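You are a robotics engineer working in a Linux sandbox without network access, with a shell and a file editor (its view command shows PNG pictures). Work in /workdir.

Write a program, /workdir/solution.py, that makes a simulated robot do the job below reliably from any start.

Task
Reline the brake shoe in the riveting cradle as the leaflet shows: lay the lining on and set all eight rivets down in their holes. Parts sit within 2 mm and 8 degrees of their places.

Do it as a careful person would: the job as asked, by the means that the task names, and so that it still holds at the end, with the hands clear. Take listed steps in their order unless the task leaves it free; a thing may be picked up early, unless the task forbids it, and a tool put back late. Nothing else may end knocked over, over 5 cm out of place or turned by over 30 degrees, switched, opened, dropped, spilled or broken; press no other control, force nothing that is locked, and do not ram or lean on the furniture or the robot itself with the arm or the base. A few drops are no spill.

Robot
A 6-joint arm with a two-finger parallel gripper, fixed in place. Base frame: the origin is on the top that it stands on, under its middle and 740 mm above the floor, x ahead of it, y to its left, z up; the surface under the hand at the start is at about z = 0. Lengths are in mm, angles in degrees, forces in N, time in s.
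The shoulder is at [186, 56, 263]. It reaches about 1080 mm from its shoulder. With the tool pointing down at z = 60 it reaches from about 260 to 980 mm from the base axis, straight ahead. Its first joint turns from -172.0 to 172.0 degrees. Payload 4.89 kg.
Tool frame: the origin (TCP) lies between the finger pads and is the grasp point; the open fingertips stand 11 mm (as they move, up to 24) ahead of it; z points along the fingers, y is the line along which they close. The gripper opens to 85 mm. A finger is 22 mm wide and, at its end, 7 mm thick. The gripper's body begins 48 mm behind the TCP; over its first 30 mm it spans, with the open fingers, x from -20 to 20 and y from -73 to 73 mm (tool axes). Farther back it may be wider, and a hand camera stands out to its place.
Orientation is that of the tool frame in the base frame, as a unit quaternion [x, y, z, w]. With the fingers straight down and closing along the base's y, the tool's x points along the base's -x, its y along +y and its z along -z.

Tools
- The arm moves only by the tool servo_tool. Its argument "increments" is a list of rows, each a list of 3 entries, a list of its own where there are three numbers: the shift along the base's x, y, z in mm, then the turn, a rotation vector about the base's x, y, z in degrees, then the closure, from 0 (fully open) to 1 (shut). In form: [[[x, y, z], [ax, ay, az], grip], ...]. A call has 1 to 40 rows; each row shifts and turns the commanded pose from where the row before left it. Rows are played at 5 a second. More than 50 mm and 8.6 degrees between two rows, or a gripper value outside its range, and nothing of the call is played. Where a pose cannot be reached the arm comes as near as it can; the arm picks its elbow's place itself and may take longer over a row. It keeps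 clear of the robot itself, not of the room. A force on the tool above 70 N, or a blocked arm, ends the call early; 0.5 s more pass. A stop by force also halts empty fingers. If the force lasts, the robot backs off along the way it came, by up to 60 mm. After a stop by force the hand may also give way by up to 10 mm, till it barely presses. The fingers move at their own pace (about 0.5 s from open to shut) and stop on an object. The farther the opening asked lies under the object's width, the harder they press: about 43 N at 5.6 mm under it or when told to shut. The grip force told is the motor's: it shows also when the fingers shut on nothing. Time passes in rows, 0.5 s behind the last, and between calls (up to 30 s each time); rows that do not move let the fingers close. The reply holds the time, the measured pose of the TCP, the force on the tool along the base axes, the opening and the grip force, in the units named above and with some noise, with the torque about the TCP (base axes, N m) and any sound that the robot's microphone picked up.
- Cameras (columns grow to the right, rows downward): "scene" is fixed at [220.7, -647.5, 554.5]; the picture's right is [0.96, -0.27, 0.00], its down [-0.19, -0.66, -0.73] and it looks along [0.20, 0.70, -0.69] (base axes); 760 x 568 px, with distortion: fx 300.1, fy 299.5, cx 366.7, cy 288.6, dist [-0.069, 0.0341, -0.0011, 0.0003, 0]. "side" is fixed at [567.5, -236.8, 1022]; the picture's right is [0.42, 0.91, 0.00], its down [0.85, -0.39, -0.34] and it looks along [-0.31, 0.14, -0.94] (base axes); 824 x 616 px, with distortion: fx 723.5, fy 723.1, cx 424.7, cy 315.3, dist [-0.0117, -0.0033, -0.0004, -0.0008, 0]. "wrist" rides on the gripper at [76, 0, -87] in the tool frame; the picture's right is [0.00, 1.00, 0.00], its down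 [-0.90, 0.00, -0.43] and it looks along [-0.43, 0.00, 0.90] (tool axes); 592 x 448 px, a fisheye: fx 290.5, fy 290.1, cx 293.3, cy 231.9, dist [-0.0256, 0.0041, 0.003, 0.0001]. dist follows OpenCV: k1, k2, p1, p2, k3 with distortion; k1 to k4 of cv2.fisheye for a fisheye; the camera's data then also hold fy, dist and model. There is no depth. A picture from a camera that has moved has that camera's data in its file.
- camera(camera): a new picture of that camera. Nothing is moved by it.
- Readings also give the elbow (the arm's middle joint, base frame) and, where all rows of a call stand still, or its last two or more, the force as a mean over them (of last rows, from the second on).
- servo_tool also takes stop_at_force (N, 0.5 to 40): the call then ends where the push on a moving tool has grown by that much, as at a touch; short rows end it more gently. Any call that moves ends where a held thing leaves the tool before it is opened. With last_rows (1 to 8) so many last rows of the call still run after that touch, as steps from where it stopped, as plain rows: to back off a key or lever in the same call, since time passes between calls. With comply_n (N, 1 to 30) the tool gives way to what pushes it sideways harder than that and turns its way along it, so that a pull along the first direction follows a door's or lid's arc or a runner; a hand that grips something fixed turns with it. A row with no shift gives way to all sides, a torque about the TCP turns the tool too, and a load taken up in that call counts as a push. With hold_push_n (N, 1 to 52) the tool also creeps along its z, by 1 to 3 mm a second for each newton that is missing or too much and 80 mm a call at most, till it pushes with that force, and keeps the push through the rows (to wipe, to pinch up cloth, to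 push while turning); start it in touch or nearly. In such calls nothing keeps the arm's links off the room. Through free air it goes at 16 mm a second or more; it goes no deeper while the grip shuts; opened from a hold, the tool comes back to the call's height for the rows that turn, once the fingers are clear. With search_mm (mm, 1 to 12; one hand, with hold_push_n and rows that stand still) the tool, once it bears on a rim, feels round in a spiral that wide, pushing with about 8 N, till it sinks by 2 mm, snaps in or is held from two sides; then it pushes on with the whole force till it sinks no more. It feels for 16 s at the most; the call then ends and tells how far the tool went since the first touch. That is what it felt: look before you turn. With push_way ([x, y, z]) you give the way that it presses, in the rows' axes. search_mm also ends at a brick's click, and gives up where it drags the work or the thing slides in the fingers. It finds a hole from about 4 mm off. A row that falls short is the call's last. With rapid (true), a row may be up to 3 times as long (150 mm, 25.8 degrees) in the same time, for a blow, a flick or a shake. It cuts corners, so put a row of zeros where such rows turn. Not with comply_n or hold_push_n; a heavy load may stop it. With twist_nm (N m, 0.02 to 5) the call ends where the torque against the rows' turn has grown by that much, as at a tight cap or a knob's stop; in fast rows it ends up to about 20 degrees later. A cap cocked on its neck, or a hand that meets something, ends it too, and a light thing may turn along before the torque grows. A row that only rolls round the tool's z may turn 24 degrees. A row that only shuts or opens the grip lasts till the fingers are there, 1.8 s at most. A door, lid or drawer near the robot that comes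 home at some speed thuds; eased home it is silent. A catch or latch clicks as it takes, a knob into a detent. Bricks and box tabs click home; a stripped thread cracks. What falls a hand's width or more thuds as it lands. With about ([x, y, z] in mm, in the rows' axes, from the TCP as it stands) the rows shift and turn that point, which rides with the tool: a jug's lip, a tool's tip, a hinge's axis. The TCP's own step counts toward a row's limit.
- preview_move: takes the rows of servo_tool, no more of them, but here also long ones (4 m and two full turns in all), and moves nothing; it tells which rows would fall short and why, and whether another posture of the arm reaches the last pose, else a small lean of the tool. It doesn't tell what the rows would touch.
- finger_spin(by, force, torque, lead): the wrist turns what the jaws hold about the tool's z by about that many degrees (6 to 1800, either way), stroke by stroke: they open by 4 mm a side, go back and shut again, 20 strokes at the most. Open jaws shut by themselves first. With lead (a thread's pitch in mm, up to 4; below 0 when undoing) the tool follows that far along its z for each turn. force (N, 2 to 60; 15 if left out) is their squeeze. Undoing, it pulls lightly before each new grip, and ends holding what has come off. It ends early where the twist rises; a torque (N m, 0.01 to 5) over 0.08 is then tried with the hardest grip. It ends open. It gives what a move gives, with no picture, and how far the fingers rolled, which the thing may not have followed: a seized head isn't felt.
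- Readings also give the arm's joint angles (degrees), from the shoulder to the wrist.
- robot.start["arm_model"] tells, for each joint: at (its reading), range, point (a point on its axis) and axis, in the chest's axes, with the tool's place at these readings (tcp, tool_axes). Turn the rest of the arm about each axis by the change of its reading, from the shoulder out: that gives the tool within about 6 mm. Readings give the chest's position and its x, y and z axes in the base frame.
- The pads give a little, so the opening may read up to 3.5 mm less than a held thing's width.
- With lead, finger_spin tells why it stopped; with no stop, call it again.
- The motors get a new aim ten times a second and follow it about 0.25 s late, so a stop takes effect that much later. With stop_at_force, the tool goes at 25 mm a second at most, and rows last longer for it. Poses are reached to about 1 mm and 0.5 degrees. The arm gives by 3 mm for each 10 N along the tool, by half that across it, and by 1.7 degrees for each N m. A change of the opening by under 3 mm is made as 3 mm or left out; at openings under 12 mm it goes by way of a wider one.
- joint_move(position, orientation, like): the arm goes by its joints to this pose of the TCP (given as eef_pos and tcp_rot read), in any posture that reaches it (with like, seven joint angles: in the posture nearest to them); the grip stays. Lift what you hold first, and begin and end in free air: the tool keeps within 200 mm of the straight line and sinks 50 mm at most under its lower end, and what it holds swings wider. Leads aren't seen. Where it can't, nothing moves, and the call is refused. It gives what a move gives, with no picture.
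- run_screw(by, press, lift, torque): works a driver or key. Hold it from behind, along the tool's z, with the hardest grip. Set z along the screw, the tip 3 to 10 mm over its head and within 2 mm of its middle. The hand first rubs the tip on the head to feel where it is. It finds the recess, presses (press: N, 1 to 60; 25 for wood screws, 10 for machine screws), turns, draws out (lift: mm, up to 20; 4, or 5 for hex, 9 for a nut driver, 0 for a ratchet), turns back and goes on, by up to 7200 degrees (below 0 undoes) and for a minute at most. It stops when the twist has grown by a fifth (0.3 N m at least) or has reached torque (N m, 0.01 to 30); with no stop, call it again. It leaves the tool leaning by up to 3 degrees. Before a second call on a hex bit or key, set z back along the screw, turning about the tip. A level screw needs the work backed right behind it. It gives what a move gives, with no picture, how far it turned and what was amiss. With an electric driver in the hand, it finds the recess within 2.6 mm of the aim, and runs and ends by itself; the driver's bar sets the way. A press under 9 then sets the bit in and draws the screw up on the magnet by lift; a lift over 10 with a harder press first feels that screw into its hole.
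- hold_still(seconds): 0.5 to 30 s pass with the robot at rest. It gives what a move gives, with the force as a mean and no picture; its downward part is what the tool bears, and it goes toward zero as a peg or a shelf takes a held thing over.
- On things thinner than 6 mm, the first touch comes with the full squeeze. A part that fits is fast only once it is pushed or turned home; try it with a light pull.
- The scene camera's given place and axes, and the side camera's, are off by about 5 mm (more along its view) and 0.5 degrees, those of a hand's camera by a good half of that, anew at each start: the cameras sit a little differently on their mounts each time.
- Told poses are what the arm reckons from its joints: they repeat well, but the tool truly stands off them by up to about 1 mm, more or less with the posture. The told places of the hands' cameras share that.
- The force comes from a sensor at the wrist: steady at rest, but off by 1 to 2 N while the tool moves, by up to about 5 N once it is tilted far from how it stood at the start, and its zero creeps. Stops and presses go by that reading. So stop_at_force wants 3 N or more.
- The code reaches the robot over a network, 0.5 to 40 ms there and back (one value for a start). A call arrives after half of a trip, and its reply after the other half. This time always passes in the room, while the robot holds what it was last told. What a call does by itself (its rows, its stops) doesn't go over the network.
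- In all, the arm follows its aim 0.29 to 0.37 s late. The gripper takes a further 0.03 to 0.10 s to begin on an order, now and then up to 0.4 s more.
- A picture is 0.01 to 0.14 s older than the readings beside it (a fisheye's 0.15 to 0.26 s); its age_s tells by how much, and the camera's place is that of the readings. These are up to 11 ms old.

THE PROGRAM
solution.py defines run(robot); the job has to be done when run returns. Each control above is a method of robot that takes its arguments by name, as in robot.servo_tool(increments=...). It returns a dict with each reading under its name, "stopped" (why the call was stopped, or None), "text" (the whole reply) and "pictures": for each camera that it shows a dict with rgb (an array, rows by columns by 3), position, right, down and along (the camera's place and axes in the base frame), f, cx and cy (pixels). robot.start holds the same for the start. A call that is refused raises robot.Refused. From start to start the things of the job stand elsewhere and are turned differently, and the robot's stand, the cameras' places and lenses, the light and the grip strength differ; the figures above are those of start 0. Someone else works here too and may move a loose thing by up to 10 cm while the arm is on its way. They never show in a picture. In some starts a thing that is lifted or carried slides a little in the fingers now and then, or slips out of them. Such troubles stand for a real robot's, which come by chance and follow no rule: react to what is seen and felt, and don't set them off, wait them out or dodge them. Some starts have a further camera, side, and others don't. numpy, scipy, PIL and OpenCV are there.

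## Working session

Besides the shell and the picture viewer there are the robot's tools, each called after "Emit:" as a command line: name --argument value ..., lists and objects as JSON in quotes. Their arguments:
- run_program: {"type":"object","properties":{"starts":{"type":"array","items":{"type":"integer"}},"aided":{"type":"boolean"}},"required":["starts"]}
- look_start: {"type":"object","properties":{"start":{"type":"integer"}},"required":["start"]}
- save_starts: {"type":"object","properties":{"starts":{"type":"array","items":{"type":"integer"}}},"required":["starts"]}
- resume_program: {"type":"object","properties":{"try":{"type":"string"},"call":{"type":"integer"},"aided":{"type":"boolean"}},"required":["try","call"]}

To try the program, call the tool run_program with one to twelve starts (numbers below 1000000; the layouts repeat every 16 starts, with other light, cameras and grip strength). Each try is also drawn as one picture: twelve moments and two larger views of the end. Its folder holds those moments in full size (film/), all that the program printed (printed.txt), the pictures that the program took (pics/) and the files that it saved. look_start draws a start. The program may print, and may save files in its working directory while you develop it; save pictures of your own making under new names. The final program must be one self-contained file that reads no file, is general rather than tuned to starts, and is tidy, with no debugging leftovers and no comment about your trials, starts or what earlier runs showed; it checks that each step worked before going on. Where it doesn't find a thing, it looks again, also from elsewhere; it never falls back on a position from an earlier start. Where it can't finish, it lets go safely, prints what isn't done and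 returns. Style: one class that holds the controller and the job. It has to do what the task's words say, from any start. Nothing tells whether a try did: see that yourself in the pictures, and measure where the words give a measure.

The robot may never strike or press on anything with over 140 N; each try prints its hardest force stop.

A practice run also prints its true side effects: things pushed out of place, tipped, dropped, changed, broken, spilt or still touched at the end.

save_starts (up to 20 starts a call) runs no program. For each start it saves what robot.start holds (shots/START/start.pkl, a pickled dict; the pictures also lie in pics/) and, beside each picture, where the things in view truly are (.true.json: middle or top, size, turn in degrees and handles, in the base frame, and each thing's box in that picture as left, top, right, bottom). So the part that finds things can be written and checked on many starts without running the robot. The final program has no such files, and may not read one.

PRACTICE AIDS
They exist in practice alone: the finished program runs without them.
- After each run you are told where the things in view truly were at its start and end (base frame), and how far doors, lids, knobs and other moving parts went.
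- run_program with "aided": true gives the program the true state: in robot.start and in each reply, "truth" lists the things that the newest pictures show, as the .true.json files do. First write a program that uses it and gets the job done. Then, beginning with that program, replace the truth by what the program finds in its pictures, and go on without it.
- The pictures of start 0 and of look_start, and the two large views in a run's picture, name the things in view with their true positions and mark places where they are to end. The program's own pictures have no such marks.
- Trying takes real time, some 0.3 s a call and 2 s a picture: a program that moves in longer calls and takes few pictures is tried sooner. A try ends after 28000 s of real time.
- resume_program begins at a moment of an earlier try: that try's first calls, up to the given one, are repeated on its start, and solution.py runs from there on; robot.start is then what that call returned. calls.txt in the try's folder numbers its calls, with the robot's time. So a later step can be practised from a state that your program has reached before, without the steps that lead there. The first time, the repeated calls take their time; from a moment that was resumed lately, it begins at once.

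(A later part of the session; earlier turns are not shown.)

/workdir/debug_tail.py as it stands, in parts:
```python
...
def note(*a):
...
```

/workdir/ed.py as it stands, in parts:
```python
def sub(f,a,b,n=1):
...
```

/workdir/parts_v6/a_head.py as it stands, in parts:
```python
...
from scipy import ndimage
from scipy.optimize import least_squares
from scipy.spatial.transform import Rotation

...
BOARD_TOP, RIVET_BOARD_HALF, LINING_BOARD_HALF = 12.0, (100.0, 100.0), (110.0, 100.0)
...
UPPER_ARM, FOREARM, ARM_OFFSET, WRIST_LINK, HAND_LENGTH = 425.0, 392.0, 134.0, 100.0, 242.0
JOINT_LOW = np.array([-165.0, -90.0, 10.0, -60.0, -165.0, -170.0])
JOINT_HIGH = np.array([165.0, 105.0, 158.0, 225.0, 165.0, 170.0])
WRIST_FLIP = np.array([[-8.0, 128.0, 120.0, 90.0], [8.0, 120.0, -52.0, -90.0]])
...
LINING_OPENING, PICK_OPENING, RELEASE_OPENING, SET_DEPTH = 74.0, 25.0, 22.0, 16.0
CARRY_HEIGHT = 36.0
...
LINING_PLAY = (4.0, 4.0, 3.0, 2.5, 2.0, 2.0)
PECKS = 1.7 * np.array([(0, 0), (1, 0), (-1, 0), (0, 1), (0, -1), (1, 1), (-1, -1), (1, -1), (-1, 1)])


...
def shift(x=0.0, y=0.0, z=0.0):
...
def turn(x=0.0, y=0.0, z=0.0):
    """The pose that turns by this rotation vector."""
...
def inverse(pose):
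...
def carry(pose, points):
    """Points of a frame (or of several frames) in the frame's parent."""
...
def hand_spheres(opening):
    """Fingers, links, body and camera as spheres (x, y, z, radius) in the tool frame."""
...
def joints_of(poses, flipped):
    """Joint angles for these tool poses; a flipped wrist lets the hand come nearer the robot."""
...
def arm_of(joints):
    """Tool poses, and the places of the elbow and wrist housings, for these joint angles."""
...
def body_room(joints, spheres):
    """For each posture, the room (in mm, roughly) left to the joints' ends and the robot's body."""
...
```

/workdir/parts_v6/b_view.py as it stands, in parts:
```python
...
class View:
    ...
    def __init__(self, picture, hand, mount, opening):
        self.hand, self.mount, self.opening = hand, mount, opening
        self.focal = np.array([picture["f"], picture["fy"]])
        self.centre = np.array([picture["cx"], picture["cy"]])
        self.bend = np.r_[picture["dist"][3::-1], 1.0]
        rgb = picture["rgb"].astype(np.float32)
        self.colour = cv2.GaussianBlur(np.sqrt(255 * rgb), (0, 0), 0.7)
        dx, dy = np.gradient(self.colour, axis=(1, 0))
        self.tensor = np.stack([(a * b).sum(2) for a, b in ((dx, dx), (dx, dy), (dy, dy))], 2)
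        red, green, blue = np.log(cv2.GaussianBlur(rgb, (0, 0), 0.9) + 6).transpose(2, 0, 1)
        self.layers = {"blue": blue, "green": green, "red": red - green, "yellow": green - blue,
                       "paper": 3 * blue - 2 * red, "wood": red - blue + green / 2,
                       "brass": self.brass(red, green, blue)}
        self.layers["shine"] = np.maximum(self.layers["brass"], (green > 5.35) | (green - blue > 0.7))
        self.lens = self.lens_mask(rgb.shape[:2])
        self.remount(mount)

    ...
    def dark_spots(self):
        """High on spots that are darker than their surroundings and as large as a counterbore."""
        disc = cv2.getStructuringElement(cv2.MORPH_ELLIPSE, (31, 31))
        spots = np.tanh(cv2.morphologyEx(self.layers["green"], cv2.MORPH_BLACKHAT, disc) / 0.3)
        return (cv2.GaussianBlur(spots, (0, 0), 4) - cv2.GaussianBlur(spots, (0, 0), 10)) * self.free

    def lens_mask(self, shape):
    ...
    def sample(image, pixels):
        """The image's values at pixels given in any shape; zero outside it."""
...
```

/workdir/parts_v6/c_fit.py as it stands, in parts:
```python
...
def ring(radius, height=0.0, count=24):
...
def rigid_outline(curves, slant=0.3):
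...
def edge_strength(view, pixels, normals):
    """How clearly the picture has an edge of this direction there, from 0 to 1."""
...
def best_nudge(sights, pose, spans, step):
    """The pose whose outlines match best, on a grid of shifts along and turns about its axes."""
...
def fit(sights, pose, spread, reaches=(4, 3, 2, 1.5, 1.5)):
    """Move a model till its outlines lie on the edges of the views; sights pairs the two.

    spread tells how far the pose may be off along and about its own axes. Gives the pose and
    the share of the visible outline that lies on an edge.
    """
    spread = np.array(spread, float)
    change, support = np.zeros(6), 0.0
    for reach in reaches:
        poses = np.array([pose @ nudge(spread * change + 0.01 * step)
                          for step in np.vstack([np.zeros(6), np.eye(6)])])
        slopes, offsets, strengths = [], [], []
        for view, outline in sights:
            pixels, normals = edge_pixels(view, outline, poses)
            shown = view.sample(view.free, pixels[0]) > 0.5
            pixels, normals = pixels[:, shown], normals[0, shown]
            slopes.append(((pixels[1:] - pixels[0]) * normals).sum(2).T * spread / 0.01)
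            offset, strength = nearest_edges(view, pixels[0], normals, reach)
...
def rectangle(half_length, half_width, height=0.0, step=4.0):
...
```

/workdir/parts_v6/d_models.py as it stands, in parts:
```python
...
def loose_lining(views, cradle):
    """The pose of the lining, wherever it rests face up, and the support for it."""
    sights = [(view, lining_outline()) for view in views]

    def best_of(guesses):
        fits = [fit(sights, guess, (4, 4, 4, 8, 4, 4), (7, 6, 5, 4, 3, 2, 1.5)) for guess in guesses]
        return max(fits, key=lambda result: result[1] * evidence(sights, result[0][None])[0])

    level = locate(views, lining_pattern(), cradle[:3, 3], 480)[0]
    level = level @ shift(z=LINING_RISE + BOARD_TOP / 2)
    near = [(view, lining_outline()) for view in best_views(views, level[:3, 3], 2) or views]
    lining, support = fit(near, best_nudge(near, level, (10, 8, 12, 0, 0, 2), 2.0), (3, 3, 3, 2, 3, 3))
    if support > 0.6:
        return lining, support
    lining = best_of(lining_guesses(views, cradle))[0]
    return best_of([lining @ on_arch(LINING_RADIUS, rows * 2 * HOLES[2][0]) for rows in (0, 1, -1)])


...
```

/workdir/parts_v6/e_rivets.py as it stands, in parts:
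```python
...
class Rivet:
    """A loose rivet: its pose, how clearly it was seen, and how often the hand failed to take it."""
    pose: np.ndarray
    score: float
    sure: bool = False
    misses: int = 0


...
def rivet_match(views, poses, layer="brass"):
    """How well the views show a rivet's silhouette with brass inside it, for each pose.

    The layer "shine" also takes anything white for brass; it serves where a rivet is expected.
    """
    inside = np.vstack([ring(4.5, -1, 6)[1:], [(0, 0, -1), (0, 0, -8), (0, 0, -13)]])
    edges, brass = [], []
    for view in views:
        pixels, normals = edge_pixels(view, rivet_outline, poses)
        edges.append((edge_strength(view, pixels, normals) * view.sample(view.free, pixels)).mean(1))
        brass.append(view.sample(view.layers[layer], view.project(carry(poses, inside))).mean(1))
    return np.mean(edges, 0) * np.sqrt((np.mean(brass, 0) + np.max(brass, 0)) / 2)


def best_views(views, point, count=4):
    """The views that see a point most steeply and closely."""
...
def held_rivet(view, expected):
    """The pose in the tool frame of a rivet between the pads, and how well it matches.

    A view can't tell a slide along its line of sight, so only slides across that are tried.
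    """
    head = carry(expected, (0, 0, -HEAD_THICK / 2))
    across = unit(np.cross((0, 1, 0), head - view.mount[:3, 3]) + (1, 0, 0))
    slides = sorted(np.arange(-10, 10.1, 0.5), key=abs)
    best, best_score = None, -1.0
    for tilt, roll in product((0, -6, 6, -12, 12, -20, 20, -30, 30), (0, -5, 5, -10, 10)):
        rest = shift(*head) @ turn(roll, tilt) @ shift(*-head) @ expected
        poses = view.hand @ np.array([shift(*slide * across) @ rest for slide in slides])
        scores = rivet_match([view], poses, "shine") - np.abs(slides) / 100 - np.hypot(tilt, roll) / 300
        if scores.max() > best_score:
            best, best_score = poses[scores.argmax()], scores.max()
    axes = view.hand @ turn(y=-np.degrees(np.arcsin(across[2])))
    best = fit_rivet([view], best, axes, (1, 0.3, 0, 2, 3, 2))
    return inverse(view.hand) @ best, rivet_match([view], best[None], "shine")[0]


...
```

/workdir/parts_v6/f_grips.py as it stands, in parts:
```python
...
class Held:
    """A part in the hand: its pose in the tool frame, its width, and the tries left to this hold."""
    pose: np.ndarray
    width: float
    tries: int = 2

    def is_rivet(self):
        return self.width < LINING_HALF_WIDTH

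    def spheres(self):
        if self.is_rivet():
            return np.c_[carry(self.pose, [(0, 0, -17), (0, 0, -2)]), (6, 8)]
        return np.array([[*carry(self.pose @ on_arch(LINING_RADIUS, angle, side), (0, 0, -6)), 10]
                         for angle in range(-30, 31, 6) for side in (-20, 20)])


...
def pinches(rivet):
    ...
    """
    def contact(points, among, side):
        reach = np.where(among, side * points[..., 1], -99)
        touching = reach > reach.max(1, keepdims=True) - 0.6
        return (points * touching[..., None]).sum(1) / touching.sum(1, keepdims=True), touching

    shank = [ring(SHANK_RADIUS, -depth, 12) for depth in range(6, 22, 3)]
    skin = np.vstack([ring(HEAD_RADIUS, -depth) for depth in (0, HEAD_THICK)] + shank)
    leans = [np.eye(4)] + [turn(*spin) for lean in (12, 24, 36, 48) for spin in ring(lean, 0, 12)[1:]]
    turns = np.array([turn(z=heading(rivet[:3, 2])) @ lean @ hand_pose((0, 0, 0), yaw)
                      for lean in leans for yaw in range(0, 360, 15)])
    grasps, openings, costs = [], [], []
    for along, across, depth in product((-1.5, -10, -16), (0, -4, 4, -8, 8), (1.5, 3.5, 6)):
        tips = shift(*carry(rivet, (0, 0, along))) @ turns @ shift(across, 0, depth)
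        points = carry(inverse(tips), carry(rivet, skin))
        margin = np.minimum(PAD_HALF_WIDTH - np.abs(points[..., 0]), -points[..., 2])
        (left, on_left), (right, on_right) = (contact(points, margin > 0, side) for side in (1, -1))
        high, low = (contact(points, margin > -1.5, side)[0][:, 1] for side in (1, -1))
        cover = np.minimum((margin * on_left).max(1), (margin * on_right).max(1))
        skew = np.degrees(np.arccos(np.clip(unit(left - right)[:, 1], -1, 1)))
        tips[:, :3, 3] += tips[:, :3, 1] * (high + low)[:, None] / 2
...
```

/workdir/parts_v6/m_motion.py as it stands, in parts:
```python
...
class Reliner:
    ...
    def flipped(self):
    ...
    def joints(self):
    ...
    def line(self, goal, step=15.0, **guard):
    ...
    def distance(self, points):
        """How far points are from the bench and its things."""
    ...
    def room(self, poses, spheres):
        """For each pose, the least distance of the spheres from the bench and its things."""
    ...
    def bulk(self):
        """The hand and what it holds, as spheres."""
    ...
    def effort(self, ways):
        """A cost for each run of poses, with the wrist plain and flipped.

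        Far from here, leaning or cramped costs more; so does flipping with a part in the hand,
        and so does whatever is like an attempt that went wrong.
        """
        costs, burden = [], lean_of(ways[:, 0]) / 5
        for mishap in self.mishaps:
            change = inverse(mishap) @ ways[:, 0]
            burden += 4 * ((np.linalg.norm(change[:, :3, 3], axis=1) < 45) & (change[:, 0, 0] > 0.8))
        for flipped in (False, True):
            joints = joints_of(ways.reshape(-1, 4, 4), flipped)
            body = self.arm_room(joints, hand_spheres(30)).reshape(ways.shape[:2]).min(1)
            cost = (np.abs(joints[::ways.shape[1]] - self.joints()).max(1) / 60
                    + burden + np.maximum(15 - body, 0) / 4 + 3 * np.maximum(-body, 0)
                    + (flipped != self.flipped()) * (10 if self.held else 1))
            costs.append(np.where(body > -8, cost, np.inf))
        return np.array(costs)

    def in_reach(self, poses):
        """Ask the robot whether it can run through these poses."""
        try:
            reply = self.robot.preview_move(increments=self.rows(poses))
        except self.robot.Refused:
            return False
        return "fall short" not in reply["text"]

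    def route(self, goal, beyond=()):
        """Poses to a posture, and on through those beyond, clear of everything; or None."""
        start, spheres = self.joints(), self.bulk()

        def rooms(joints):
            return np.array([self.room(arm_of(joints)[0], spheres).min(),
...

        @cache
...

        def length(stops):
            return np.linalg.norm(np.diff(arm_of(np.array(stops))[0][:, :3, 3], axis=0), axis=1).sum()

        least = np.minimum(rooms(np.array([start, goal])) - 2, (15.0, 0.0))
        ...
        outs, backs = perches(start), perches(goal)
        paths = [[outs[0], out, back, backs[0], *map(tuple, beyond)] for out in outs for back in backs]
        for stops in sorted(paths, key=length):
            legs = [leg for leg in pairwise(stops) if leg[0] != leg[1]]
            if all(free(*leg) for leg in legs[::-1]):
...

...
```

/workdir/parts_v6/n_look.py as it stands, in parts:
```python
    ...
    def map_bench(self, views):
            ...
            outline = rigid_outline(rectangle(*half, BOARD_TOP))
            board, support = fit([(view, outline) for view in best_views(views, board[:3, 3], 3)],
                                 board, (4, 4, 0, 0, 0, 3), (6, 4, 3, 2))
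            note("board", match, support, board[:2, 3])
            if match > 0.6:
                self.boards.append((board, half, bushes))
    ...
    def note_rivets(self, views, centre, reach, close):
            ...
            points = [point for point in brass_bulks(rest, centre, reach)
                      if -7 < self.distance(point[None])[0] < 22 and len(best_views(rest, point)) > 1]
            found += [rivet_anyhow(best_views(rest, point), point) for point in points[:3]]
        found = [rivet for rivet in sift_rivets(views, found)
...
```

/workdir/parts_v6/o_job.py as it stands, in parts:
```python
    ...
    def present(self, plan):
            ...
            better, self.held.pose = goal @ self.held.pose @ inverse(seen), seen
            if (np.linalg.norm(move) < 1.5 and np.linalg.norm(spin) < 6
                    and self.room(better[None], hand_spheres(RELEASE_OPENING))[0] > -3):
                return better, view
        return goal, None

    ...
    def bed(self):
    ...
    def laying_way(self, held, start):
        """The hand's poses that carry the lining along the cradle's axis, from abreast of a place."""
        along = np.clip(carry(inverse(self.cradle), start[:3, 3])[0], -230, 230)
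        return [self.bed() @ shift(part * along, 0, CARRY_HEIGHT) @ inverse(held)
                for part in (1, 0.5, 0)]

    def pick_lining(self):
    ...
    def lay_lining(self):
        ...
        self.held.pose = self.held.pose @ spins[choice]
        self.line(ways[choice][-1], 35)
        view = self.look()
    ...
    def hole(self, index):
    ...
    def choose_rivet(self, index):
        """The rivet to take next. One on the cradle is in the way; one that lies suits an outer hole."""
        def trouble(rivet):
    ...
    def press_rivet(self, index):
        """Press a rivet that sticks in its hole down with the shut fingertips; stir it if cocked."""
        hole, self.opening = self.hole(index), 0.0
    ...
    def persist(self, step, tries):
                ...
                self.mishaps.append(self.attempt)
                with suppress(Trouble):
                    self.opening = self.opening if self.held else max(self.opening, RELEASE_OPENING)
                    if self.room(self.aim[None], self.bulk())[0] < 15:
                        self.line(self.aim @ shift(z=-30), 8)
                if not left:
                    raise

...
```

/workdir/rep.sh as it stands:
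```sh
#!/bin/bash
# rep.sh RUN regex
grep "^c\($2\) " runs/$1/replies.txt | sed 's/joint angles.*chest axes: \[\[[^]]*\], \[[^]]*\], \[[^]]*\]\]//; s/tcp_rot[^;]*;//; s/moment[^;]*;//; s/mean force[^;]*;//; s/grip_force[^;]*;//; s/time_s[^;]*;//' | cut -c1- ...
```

```bash
cd /workdir && python3 summ.py 26 9000 | grep -E "^start11" | cut -c1080-3800; echo; grep -E " pick | DROP " runs/026_start11/notes.txt | sed -E 's/match.*cost/cost/' | cut -c1-150 | tail -32
```

```text
ain#99:other <c483#99 a rivet is not down in its hole> s5d14:2.2,4.3,4.3,1.1 again#106:other PRESS0.1 <c521#107 the arm finds no free way> <c530#110 the arm finds no free way>r <c541#113 the arm finds no free way>rrr <c551#116 the arm finds no free way>r <c561#119 the arm finds no free way>r <c571#122 the arm finds no free way> <c580#125 the arm finds no free way> <c590#128 the arm finds no free way> <c600#131 the arm finds no free way> <c610#134 the arm finds no free way>r <c620#137 the arm finds no free way>rrr <c632#140 the arm finds no free way> f <c643#143 the arm finds no free way> f <c654#146 the arm finds no free way>rr <c665#149 the arm finds no free way> f s6d14:0.7 frr <c738#169 the arm finds no free way> <c748#172 the arm finds no free way>rrrr <c761#175 the arm finds no free way> <c771#178 the arm finds no free way> <c780#181 the arm finds no free way> <c789#184 the arm finds no free way>r <c800#187 the arm finds no free way> <c810#190 the arm finds no free way> <c819#193 the arm finds no free way> <c828#196 the arm finds no free way> <c837#199 the arm finds no free way> <c846#202 the arm finds no free way>r <c857#205 the arm finds no free way> <c866#208 the arm finds no free way> <c875#211 the arm finds no free way> <c884#214 the arm finds no free way>r <c894#217 the arm finds no free way>r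 <c905#220 the arm finds no free way> <c915#223 the arm finds no free way> <c925#226 the arm finds no free way>r f <c937#229 the arm finds no free way> f <c948#232 the arm finds no free way> <c958#235 the arm finds no free way> f <c966#237 the arm fell short of its aim>r f f f <c1001#247 the arm finds no free way> <c1010#250 the arm finds no free way>rrr <c1022#253 the arm finds no free way>r <c1032#256 the arm finds no free way> f f <c1053#260 a part slipped out of the fingers> <c1072#266 the arm finds no free way> <c1081#269 the arm finds no free way>rrrrrrrrrrrrrr <c1104#272 the arm finds no free way>rrrrrrrrrrrrrr <c1125#275 the arm finds no free way> f | 1900s cpu402

111s c68 #16 pick [531.0 -103.1 33.0] cost 6.48 lean 0.00 hold 0.00 [-28.5 37.8 91.7 -50.5 -90.0 -48.5] False 25.00
134s c87 #20 pick [196.2 108.1 21.0] cost 41.63 lean 10.00 hold 10.00 [4.2 14.6 139.5 -32.8 -97.2 134.6] False 25.00
163s c104 #24 pick [472.6 13.0 33.0] cost 2.53 lean 0.00 hold 0.00 [-17.1 30.5 105.0 -44.5 -90.0 -27.1] False 25.00
185s c119 #27 pick [504.0 109.4 33.0] cost 2.51 lean 0.00 hold 0.00 [-3.2 35.1 96.6 -48.3 -90.0 -33.2] False 25.00
210s c137 #31 pick [431.4 -72.7 33.0] cost 3.31 lean 0.00 hold 0.00 [-31.8 26.9 111.2 -41.8 -90.0 8.2] False 25.00
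219s c143 #31 DROP [96.7 -6.6 144.4]
235s c157 #35 pick [506.9 -17.0 33.0] cost 2.49 lean 0.00 hold 0.00 [-19.6 34.1 98.5 -47.4 -90.0 -79.6] False 25.00
244s c163 #35 DROP [34.4 -13.7 159.2]
273s c177 #39 pick [353.3 109.5 84.0] cost 11.30 lean 36.00 hold 96.80 [-45.4 22.1 131.1 -48.4 -60.5 -68.8] True 30.00
315s c200 #44 pick [459.1 -124.7 21.0] cost 6.94 lean 0.00 hold 0.00 [-36.0 32.2 104.4 -43.4 -90.0 24.0] False 25.00
336s c215 #47 pick [574.4 -67.3 21.0] cost 4.57 lean 0.00 hold 0.00 [-22.4 42.8 84.4 -52.8 -90.0 107.6] False 25.00
345s c221 #47 DROP [135.6 53.4 143.9]
385s c239 #51 pick [336.2 40.7 8.3] cost 5.44 lean 0.00 hold 14.56 [-21.2 20.5 128.6 -30.9 -90.0 26.7] True 21.00
406s c251 #55 pick [441.7 68.2 20.4] cost 5.64 lean 0.00 hold 77.50 [-9.7 30.5 107.8 -41.6 -90.0 127.2] True 30.00
448s c276 #60 pick [81.4 330.0 20.4] cost 27.56 lean 6.00 hold 83.50 [65.6 5.2 145.5 146.1 93.9 140.1] False 25.00
457s c282 #60 DROP [-173.5 -13.9 115.7]
485s c298 #64 pick [145.8 342.3 20.4] cost 25.25 lean 6.00 hold 83.50 [58.1 25.6 115.9 -36.6 -95.7 71.7] False 25.00
534s c320 #68 pick [100.8 298.7 14.7] cost 13.79 lean 0.00 hold 80.45 [57.6 1.2 153.2 154.4 90.0 117.6] True 21.00
573s c348 #74 pick [81.7 325.4 16.7] cost 39.19 lean 0.00 hold 79.67 [60.8 23.1 121.7 -35.2 -90.0 105.5] False 25.00
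608s c363 #77 pick [337.1 40.9 0.0] cost 0.54 lean 0.00 hold 180.00 [-20.9 19.0 128.1 -33.0 -90.0 -155.9] True 15.00
652s c389 #83 pick [52.5 358.3 12.0] cost 0.18 lean 0.00 hold 180.00 [68.7 25.9 113.9 -40.2 -90.0 -156.3] True 15.00
695s c415 #89 pick [21.8 390.9 12.0] cost 0.19 lean 0.00 hold 180.00 [76.8 29.1 107.9 -43.1 -90.0 -73.2] True 15.00
733s c439 #94 pick [23.3 376.4 20.4] cost 30.06 lean 0.00 hold 77.50 [74.2 28.6 111.1 -40.3 -90.0 39.0] False 25.00
814s c495 #103 pick [225.6 249.3 89.6] cost 39.50 lean 9.47 hold 57.25 [40.0 10.8 122.8 -41.4 -98.1 -53.9] False 25.00
1172s c710 #163 pick [568.7 44.0 21.3] cost 26.04 lean 0.00 hold 60.11 [-10.0 22.1 122.4 144.5 90.0 22.3] False 25.00
1790s c1049 #260 pick [177.9 127.2 9.2] cost 22.59 lean 48.00 hold 130.92 [-41.0 48.1 133.8 -45.8 -83.2 -8.8] True 21.00
```

```bash
cd /workdir && grep -E " c(36[0-9]|37[0-9]) " runs/026_start9/notes.txt | cut -c1-230; ./rep.sh 026_start9 "37[3-6]" 250; grep -E " c(2[0-9]|3[0-9]|6[0-9]) " runs/026_start13/notes.txt | cut -c1-160 | head -24
```

```text
559s c361 #73 leaflet 1.00
559s c361 #73 board 1.00 0.84 [312.0 -342.3]
559s c361 #73 board 1.00 0.89 [310.6 202.3]
559s c361 #73 rivets ((0.53 (349 67 8) 0.20))
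572s c370 #76 rivets ((0.82 (348 66 8) 0.20))
572s c370 #76 TRUE [-150.9 34.4 6.0] 77 found 0.73
581s c373 #77 pick [347.7 66.0 8.4] match 0.89 [0.0 -0.2 0.0] [-0.0 -0.0 -1.1] cost 4.92 lean 0.00 hold 77.50 [-13.0 1.1 155.6 156.7 90.0 -111.8] True 21.00
585s c376 #77 TROUBLE stopped in row 4: the force on the tool passed its limit at 70 N (the readings are from after the stop); the commanded pose is now the measured one
585s c376 #77 stopped: stopped in row 4: the force on the tool passed its limit at 70 N (the  | open 2.90 at (349.00 71.50 38.40)
c373 camera 0  {'camera': 'wrist'} | taken
c374 servo_tool 4 [0.1 -0.2 -39.0] {} |  eef_pos: [346.8, 71.2, 47.9] ;  force: [-0.4, 0.0, 0.2] ;  opening: 21.6 ;  
c375 servo_tool 6 [-0.1 -0.1 -16.9] {'stop_at_force': 8} |  eef_pos: [346.2, 71.4, 31.5] ;  force: [0.1, 0.5, 0.5] ;  opening: 21.3 ;  
c376 servo_tool 4 [0.0 0.0 0.0] {} |  eef_pos: [349.0, 71.5, 38.4] ;  force: [4.4, 1.2, 4.2] ;   opening: 2.9 ;   ; stops so far: 1, the hardest at 70 N ; stopped in row 4: the force on the tool passed its limit at 70 N (the readings are from after t
33s c27 #6 lining 0.90 [308.0 25.5 145.2]
33s c27 #6 in hand [-0.9 0.1 -0.1] [0.2 0.2 -0.0]
38s c29 #6 TROUBLE the arm fell short of its aim
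42s c34 #7 lining 0.89 [308.0 25.3 145.1]
42s c34 #7 in hand [0.0 0.0 -0.0] [0.0 -0.0 0.0]
45s c36 #7 stopped: stopped in row 9: the force on the tool changed by as much as was aske | open 55.90 at (309.20 23.80 125.90)
45s c36 #7 push 0 left 6.15
58s c37 #7 push 1 left 5.05
71s c38 #7 push 2 left 4.95
72s c39 #7 TROUBLE the lining does not go down between its guides
117s c60 #10 push 1 left 3.30
130s c61 #10 push 2 left 3.30
131s c62 #10 TROUBLE the lining does not go down between its guides
135s c67 #11 lining 0.92 [307.5 24.9 143.7]
135s c67 #11 in hand [0.2 -0.0 -0.0] [-0.1 -1.5 0.0]
139s c69 #11 stopped: stopped in row 8: the force on the tool changed by as much as was aske | open 55.90 at (308.80 24.70 126.50)
139s c69 #11 push 0 left 6.82
```

```bash
cd /workdir && python3 - <<'E'
from ed import *
sub('o_job.py','''        """The hand's poses that carry the lining along the cradle's axis, from abreast of a place."""
        along = np.clip(carry(inverse(self.cradle), start[:3, 3])[0], -230, 230)
        return [self.bed() @ shift(part * along, 0, CARRY_HEIGHT) @ inverse(held)
                for part in (1, 0.5, 0)]
''','''        """The hand's poses from abreast of a place, along the cradle's axis and down on the shoe."""
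        along = np.clip(carry(inverse(self.cradle), start[:3, 3])[0], -230, 230)
        stops = (along, CARRY_HEIGHT), (along / 2, CARRY_HEIGHT), (0, CARRY_HEIGHT), (0, -4)
        return [self.bed() @ shift(x, 0, z) @ inverse(held) for x, z in stops]
''')
sub('o_job.py','self.line(ways[choice][-1], 35)','self.line(ways[choice][-2], 35)')
sub('a_head.py','[-165.0, -90.0, 10.0, -60.0, -165.0, -170.0]','[-165.0, -90.0, 10.0, -60.0, -157.0, -170.0]')
sub('a_head.py','[165.0, 105.0, 158.0, 225.0, 165.0, 170.0]','[165.0, 105.0, 157.5, 225.0, 157.0, 170.0]')
sub('f_grips.py','(0, -4, 4, -8, 8), (1.5, 3.5, 6))','(0, -4, 4, -7, 7), (3.3, 4.5, 6))')
sub('o_job.py','''                with suppress(Trouble):
                    self.opening = self.opening if self.held else max(self.opening, RELEASE_OPENING)
                    if self.room(self.aim[None], self.bulk())[0] < 15:
                        self.line(self.aim @ shift(z=-30), 8)
                if not left:
''','''                self.draw_back()
                if not left:
''')
sub('m_motion.py','''    def in_reach(self, poses):''','''    def draw_back(self):
        """Take the hand away from the things, and then from the robot's body, if it is close."""
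        self.opening = self.opening if self.held else max(self.opening, RELEASE_OPENING)
        spheres = self.bulk()
        with suppress(Trouble):
            if self.room(self.aim[None], spheres)[0] < 15:
                self.line(self.aim @ shift(z=-30), 8)
        with suppress(Trouble):
            if body_room(self.joints()[None], spheres)[0] < 0:
                poses = np.array([shift(*way) @ self.aim for way in product((0, -18, 18), repeat=3)])
                body = body_room(joints_of(poses, self.flipped()), spheres)
                self.line(poses[np.minimum(body, self.room(poses, spheres)).argmax()], 8)

    def in_reach(self, poses):''')
sub('o_job.py','''            if (np.linalg.norm(move) < 1.5 and np.linalg.norm(spin) < 6
                    and self.room(better[None], hand_spheres(RELEASE_OPENING))[0] > -3):
                return better, view
''','''            if (np.linalg.norm(move) < 1.5 and np.linalg.norm(spin) < 6
                    and self.room(better[None], hand_spheres(RELEASE_OPENING))[0] > -3):
                return better, view
''')
E
./build.sh; cat fake.py | head -50; cat t7.py | head -30
```

```text
1845 solution.py
"""the controller against a kinematic stand-in, with true places"""
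import glob,pickle,json
open('/tmp/all.py','w').write(''.join(open(f).read() for f in sorted(glob.glob('/workdir/parts/[a-z]_*.py')))); exec(compile(open('/tmp/all.py').read(),'/tmp/all.py','exec'))
np.set_printoptions(precision=1,suppress=True,linewidth=170)
def note(*a): pass
ST=pickle.load(open('/workdir/shots/0/start.pkl','rb'))
class Fake:
    Refused=KeyError
    def __init__(s): s.start=dict(ST); s.P=None; s.rows=0
    def preview_move(s,increments): return dict(text='ok')
    def servo_tool(s,increments,**k):
        for m,r,g in increments:
            s.P[:3,:3]=turn(*r)[:3,:3]@s.P[:3,:3]; s.P[:3,3]+=m; s.rows+=1
        return dict(eef_pos=s.P[:3,3].tolist(),tcp_rot=Rotation.from_matrix(s.P[:3,:3]).as_quat(),stopped=None,opening=max(85*(1-g),16),force=[0,0,0])
def truth(s):
    T={}
    for f in glob.glob(f'/workdir/shots/{s}/pics/*.true.json'):
        d=json.load(open(f)); d=d if isinstance(d,list) else d['things']
        for t in d: T[(t['name'],tuple(t.get('centre',t.get('middle'))))]=t
    return list(T.values())
def world(s):
    from data import load
    T=load(s)[1]
    r=Fake(); me=Reliner(r); r.P=me.aim.copy()
    g=lambda n:[t for t in T if t['name'].endswith(n)]
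    P=lambda t,z=0:shift(*t['centre'][:2],z)@turn(z=t['yaw'])
    me.cradle=P(g('cradle')[0],98)
    if me.cradle[:2,1]@(me.cradle[:2,3]-SHOULDER[:2])<0: me.cradle=me.cradle@turn(z=180)
    me.lining=me.cradle@shift(z=11); me.loose_lining=P(g('lining')[0],52)
    lf=g('leaflet')[0]; me.leaflet=P(lf)@shift(y=-101)
    me.boards=[(P(g('rivet board')[0]),RIVET_BOARD_HALF,BUSHES),(P(g('lining board')[0]),LINING_BOARD_HALF,())]
    me.truth=g('rivet')
    for t in me.truth:
        if t['tilt']<30: me.rivets.append(Rivet(shift(*t['centre'][:2],t['foot_top_z'][1]),.9))
    return me
def put(me,P): me.aim=P.copy(); me.robot.P=P.copy()
def note_truth(*a): pass
from rv import *
import sys
vs,st=load(sys.argv[1])
seen=[]
for i,v in enumerate(vs):
    for t in v.truth or []:
        if t['name'].endswith('rivet'):
            c=np.array(t['centre'])
            if not any(np.linalg.norm(c-s)<2.5 for s in seen): seen.append(c); print('#%d'%i,c.astype(int),t['tilt'],t['yaw'],end=' ; ')
print()
```

```bash
cd /workdir && cat > final.py <<'E'
"""build the program without its development notes"""
import ast,glob,re,sys
src=''.join(open(f).read() for f in sorted(glob.glob('/workdir/parts/[a-z]_*.py')))
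drop=set()
for n in ast.walk(ast.parse(src)):
    if isinstance(n,ast.Expr) and isinstance(n.value,ast.Call) and getattr(n.value.func,'id','') in('note','note_truth') or isinstance(n,ast.Assign) and ast.unparse(n.targets[0]) in('self.cost','hole_shows.last'):
        drop|=set(range(n.lineno,n.end_lineno+1))
out=''.join(l for i,l in enumerate(src.splitlines(True),1) if i not in drop)
tree=ast.parse(out); open(sys.argv[1],'w').write(out)
loads={n.id for n in ast.walk(tree) if isinstance(n,ast.Name) and isinstance(n.ctx,ast.Load)}|{n.attr for n in ast.walk(tree) if isinstance(n,ast.Attribute) and isinstance(n.ctx,ast.Load)}
for n in ast.walk(tree):
    if isinstance(n,(ast.FunctionDef,ast.ClassDef)) and n.name not in loads and not n.name.startswith('__'): print('unused def',n.name)
    if isinstance(n,ast.alias) and (n.asname or n.name) not in loads: print('unused import',n.name)
    if isinstance(n,ast.Attribute) and isinstance(n.ctx,ast.Store) and n.attr not in loads: print('unused attr',n.attr)
    if isinstance(n,ast.FunctionDef):
        L={m.id for m in ast.walk(n) if isinstance(m,ast.Name) and isinstance(m.ctx,ast.Load)}
        for m in ast.walk(n):
            if isinstance(m,ast.Name) and isinstance(m.ctx,ast.Store) and m.id not in L and m.id!='_': print('unused local',n.name,m.id)
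        for a in n.args.args:
            if a.arg not in L and a.arg!='self': print('unused arg',n.name,a.arg)
for n in tree.body:
    if isinstance(n,ast.Assign):
        for m in ast.walk(n.targets[0]):
            if isinstance(m,ast.Name) and m.id not in loads: print('unused const',m.id)
for i,l in enumerate(out.splitlines(),1):
    if len(l)>100: print('long',i,len(l),l.strip()[:50])
print(len(out.splitlines()),'lines')
E
python3 final.py /tmp/final.py
```

```text
unused import least_squares
unused local map_bench support
long 54 102 PECKS = 1.7 * np.array([(0, 0), (1, 0), (-1, 0), (
long 278 102 self.layers["shine"] = np.maximum(self.layers["bra
long 314 101 return (cv2.GaussianBlur(spots, (0, 0), 4) - cv2.G
long 640 101 fits = [fit(sights, guess, (4, 4, 4, 8, 4, 4), (7,
long 646 103 lining, support = fit(near, best_nudge(near, level
long 697 101 """A loose rivet: its pose, how clearly it was see
long 721 101 edges.append((edge_strength(view, pixels, normals)
long 852 104 scores = rivet_match([view], poses, "shine") - np.
long 892 101 """A part in the hand: its pose in the tool frame,
long 939 102 leans = [np.eye(4)] + [turn(*spin) for lean in (12
long 1101 101 burden += 4 * ((np.linalg.norm(change[:, :3, 3], a
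long 1120 101 poses = np.array([shift(*way) @ self.aim for way i
long 1145 102 return np.linalg.norm(np.diff(arm_of(np.array(stop
long 1151 103 paths = [[outs[0], out, back, backs[0], *map(tuple
long 1336 102 if -7 < self.distance(point[None])[0] < 22 and len
long 1453 101 """The hand's poses from abreast of a place, along
long 1586 105 """The rivet to take next. One on the cradle is in
long 1656 101 """Press a rivet that sticks in its hole down with
1770 lines
```

```bash
cd /workdir && python3 - <<'E'
from ed import *
sub('a_head.py','from scipy.optimize import least_squares\n','')
sub('a_head.py','PECKS = 1.7 * np.array([(0, 0), (1, 0), (-1, 0), (0, 1), (0, -1), (1, 1), (-1, -1), (1, -1), (-1, 1)])','''PECKS = 1.7 * np.array([(0, 0), (1, 0), (-1, 0), (0, 1), (0, -1),
                        (1, 1), (-1, -1), (1, -1), (-1, 1)])''')
sub('b_view.py','''        self.layers["shine"] = np.maximum(self.layers["brass"], (green > 5.35) | (green - blue > 0.7))
''','''        bright = (green > 5.35) | (green - blue > 0.7)
        self.layers["shine"] = np.maximum(self.layers["brass"], bright)
''')
sub('b_view.py','''        return (cv2.GaussianBlur(spots, (0, 0), 4) - cv2.GaussianBlur(spots, (0, 0), 10)) * self.free
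''','''        near, far = (cv2.GaussianBlur(spots, (0, 0), blur) for blur in (4, 10))
        return (near - far) * self.free
''')
sub('d_models.py','''        fits = [fit(sights, guess, (4, 4, 4, 8, 4, 4), (7, 6, 5, 4, 3, 2, 1.5)) for guess in guesses]
''','''        fits = [fit(sights, guess, (4, 4, 4, 8, 4, 4), (7, 6, 5, 4, 3, 2, 1.5))
                for guess in guesses]
''')
sub('d_models.py','''    lining, support = fit(near, best_nudge(near, level, (10, 8, 12, 0, 0, 2), 2.0), (3, 3, 3, 2, 3, 3))
''','''    level = best_nudge(near, level, (10, 8, 12, 0, 0, 2), 2.0)
    lining, support = fit(near, level, (3, 3, 3, 2, 3, 3))
''')
sub('e_rivets.py','its pose, how clearly it was seen, and how often the hand failed to take it.','its pose, how clearly it was seen, and how often the hand missed it.')
sub('e_rivets.py','''        edges.append((edge_strength(view, pixels, normals) * view.sample(view.free, pixels)).mean(1))
''','''        strength = edge_strength(view, pixels, normals) * view.sample(view.free, pixels)
        edges.append(strength.mean(1))
''')
sub('e_rivets.py','''        scores = rivet_match([view], poses, "shine") - np.abs(slides) / 100 - np.hypot(tilt, roll) / 300
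''','''        unlikeliness = np.abs(slides) / 100 + np.hypot(tilt, roll) / 300
        scores = rivet_match([view], poses, "shine") - unlikeliness
''')
sub('f_grips.py','A part in the hand: its pose in the tool frame, its width, and the tries left to this hold.','A part in the hand: its pose in the tool frame, its width, and the tries left with it.')
sub('f_grips.py','''    leans = [np.eye(4)] + [turn(*spin) for lean in (12, 24, 36, 48) for spin in ring(lean, 0, 12)[1:]]
''','''    leans = [np.eye(4)] + [turn(*spin) for lean in (12, 24, 36, 48)
                           for spin in ring(lean, 0, 12)[1:]]
''')
sub('m_motion.py','''            burden += 4 * ((np.linalg.norm(change[:, :3, 3], axis=1) < 45) & (change[:, 0, 0] > 0.8))
''','''            near = np.linalg.norm(change[:, :3, 3], axis=1) < 45
            burden += 4 * (near & (change[:, 0, 0] > 0.8))
''')
sub('m_motion.py','''                poses = np.array([shift(*way) @ self.aim for way in product((0, -18, 18), repeat=3)])
''','''                poses = np.array([shift(*way) for way in product((0, -18, 18), repeat=3)]) @ self.aim
'''.replace('poses = np.array([shift(*way) for way in product((0, -18, 18), repeat=3)]) @ self.aim','steps = product((0, -18, 18), repeat=3)\n                poses = np.array([shift(*step) @ self.aim for step in steps])'))
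sub('m_motion.py','''            return np.linalg.norm(np.diff(arm_of(np.array(stops))[0][:, :3, 3], axis=0), axis=1).sum()
''','''            places = arm_of(np.array(stops))[0][:, :3, 3]
            return np.linalg.norm(np.diff(places, axis=0), axis=1).sum()
''')
sub('m_motion.py','''        paths = [[outs[0], out, back, backs[0], *map(tuple, beyond)] for out in outs for back in backs]
''','''        paths = [[outs[0], out, back, backs[0], *map(tuple, beyond)]
                 for out, back in product(outs, backs)]
''')
sub('n_look.py','''                      if -7 < self.distance(point[None])[0] < 22 and len(best_views(rest, point)) > 1]
''','''                      if -7 < self.distance(point[None])[0] < 22
                      and len(best_views(rest, point)) > 1]
''')
sub('n_look.py','''            board, support = fit([(view, outline) for view in best_views(views, board[:3, 3], 3)],
                                 board, (4, 4, 0, 0, 0, 3), (6, 4, 3, 2))
            note("board", match, support, board[:2, 3])
''','''            sights = [(view, outline) for view in best_views(views, board[:3, 3], 3)]
            if match > 0.6 and sights:
                board = fit(sights, board, (4, 4, 0, 0, 0, 3), (6, 4, 3, 2))[0]
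            note("board", match, board[:2, 3])
''')
sub('o_job.py',"The hand's poses from abreast of a place, along the cradle's axis and down on the shoe.","The hand's poses from abreast of a place, along the cradle's axis, down on the shoe.")
sub('o_job.py',"The rivet to take next. One on the cradle is in the way; one that lies suits an outer hole.","The next rivet. One on the cradle is in the way; one that lies suits an outer hole.")
sub('o_job.py',"Press a rivet that sticks in its hole down with the shut fingertips; stir it if cocked.","Press a rivet that sticks in its hole down with shut fingertips; stir it if cocked.")
E
grep -n -B3 -A8 "sights = \[(view, outline) for view in best" parts/n_look.py; python3 final.py /tmp/final.py
```

```text
105-            board, match = locate(views, board_pattern(half, bushes), centre, 420,
106-                                  360 if bushes else 180, [known[0] for known in self.boards])
107-            outline = rigid_outline(rectangle(*half, BOARD_TOP))
108:            sights = [(view, outline) for view in best_views(views, board[:3, 3], 3)]
109-            if match > 0.6 and sights:
110-                board = fit(sights, board, (4, 4, 0, 0, 0, 3), (6, 4, 3, 2))[0]
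111-            note("board", match, board[:2, 3])
112-            if match > 0.6:
113-                self.boards.append((board, half, bushes))
114-
115-    def grounds_at(self, point):
116-        """The heights of what a rivet can rest on near this place."""
1783 lines
```

```bash
cd /workdir && python3 - <<'E'
from ed import *
sub('n_look.py','''            outline = rigid_outline(rectangle(*half, BOARD_TOP))
            sights = [(view, outline) for view in best_views(views, board[:3, 3], 3)]
            if match > 0.6 and sights:
                board = fit(sights, board, (4, 4, 0, 0, 0, 3), (6, 4, 3, 2))[0]
            note("board", match, board[:2, 3])
            if match > 0.6:
                self.boards.append((board, half, bushes))
''','''            note("board", match, board[:2, 3])
            if match > 0.6:
                outline = rigid_outline(rectangle(*half, BOARD_TOP))
                sights = [(view, outline) for view in best_views(views, board[:3, 3], 3)]
                board = fit(sights, board, (4, 4, 0, 0, 0, 3), (6, 4, 3, 2))[0]
                self.boards.append((board, half, bushes))
''')
sub('c_fit.py','''    change, support = np.zeros(6), 0.0
    for reach in reaches:
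''','''    change, support = np.zeros(6), 0.0
    for reach in reaches if sights else ():
''')
E
python3 final.py /tmp/final.py; ./build.sh
cat > chk.py <<'E'
"""judge tries from their true end state"""
import sys,glob,re,os
for d in sorted(glob.glob('/workdir/runs/%03d_*'%int(sys.argv[1])),key=lambda d:int(d.split('start')[1])):
    print(d.split('/')[-1],os.listdir(d)); break
E
python3 chk.py 26
```

```text
1782 lines
1857 solution.py
026_start0 ['film', 'calls.txt', 'views.pkl', 'solution.py', 'replies.txt', 'notes.txt', 'printed.txt', 'pics', 'film.png']
```

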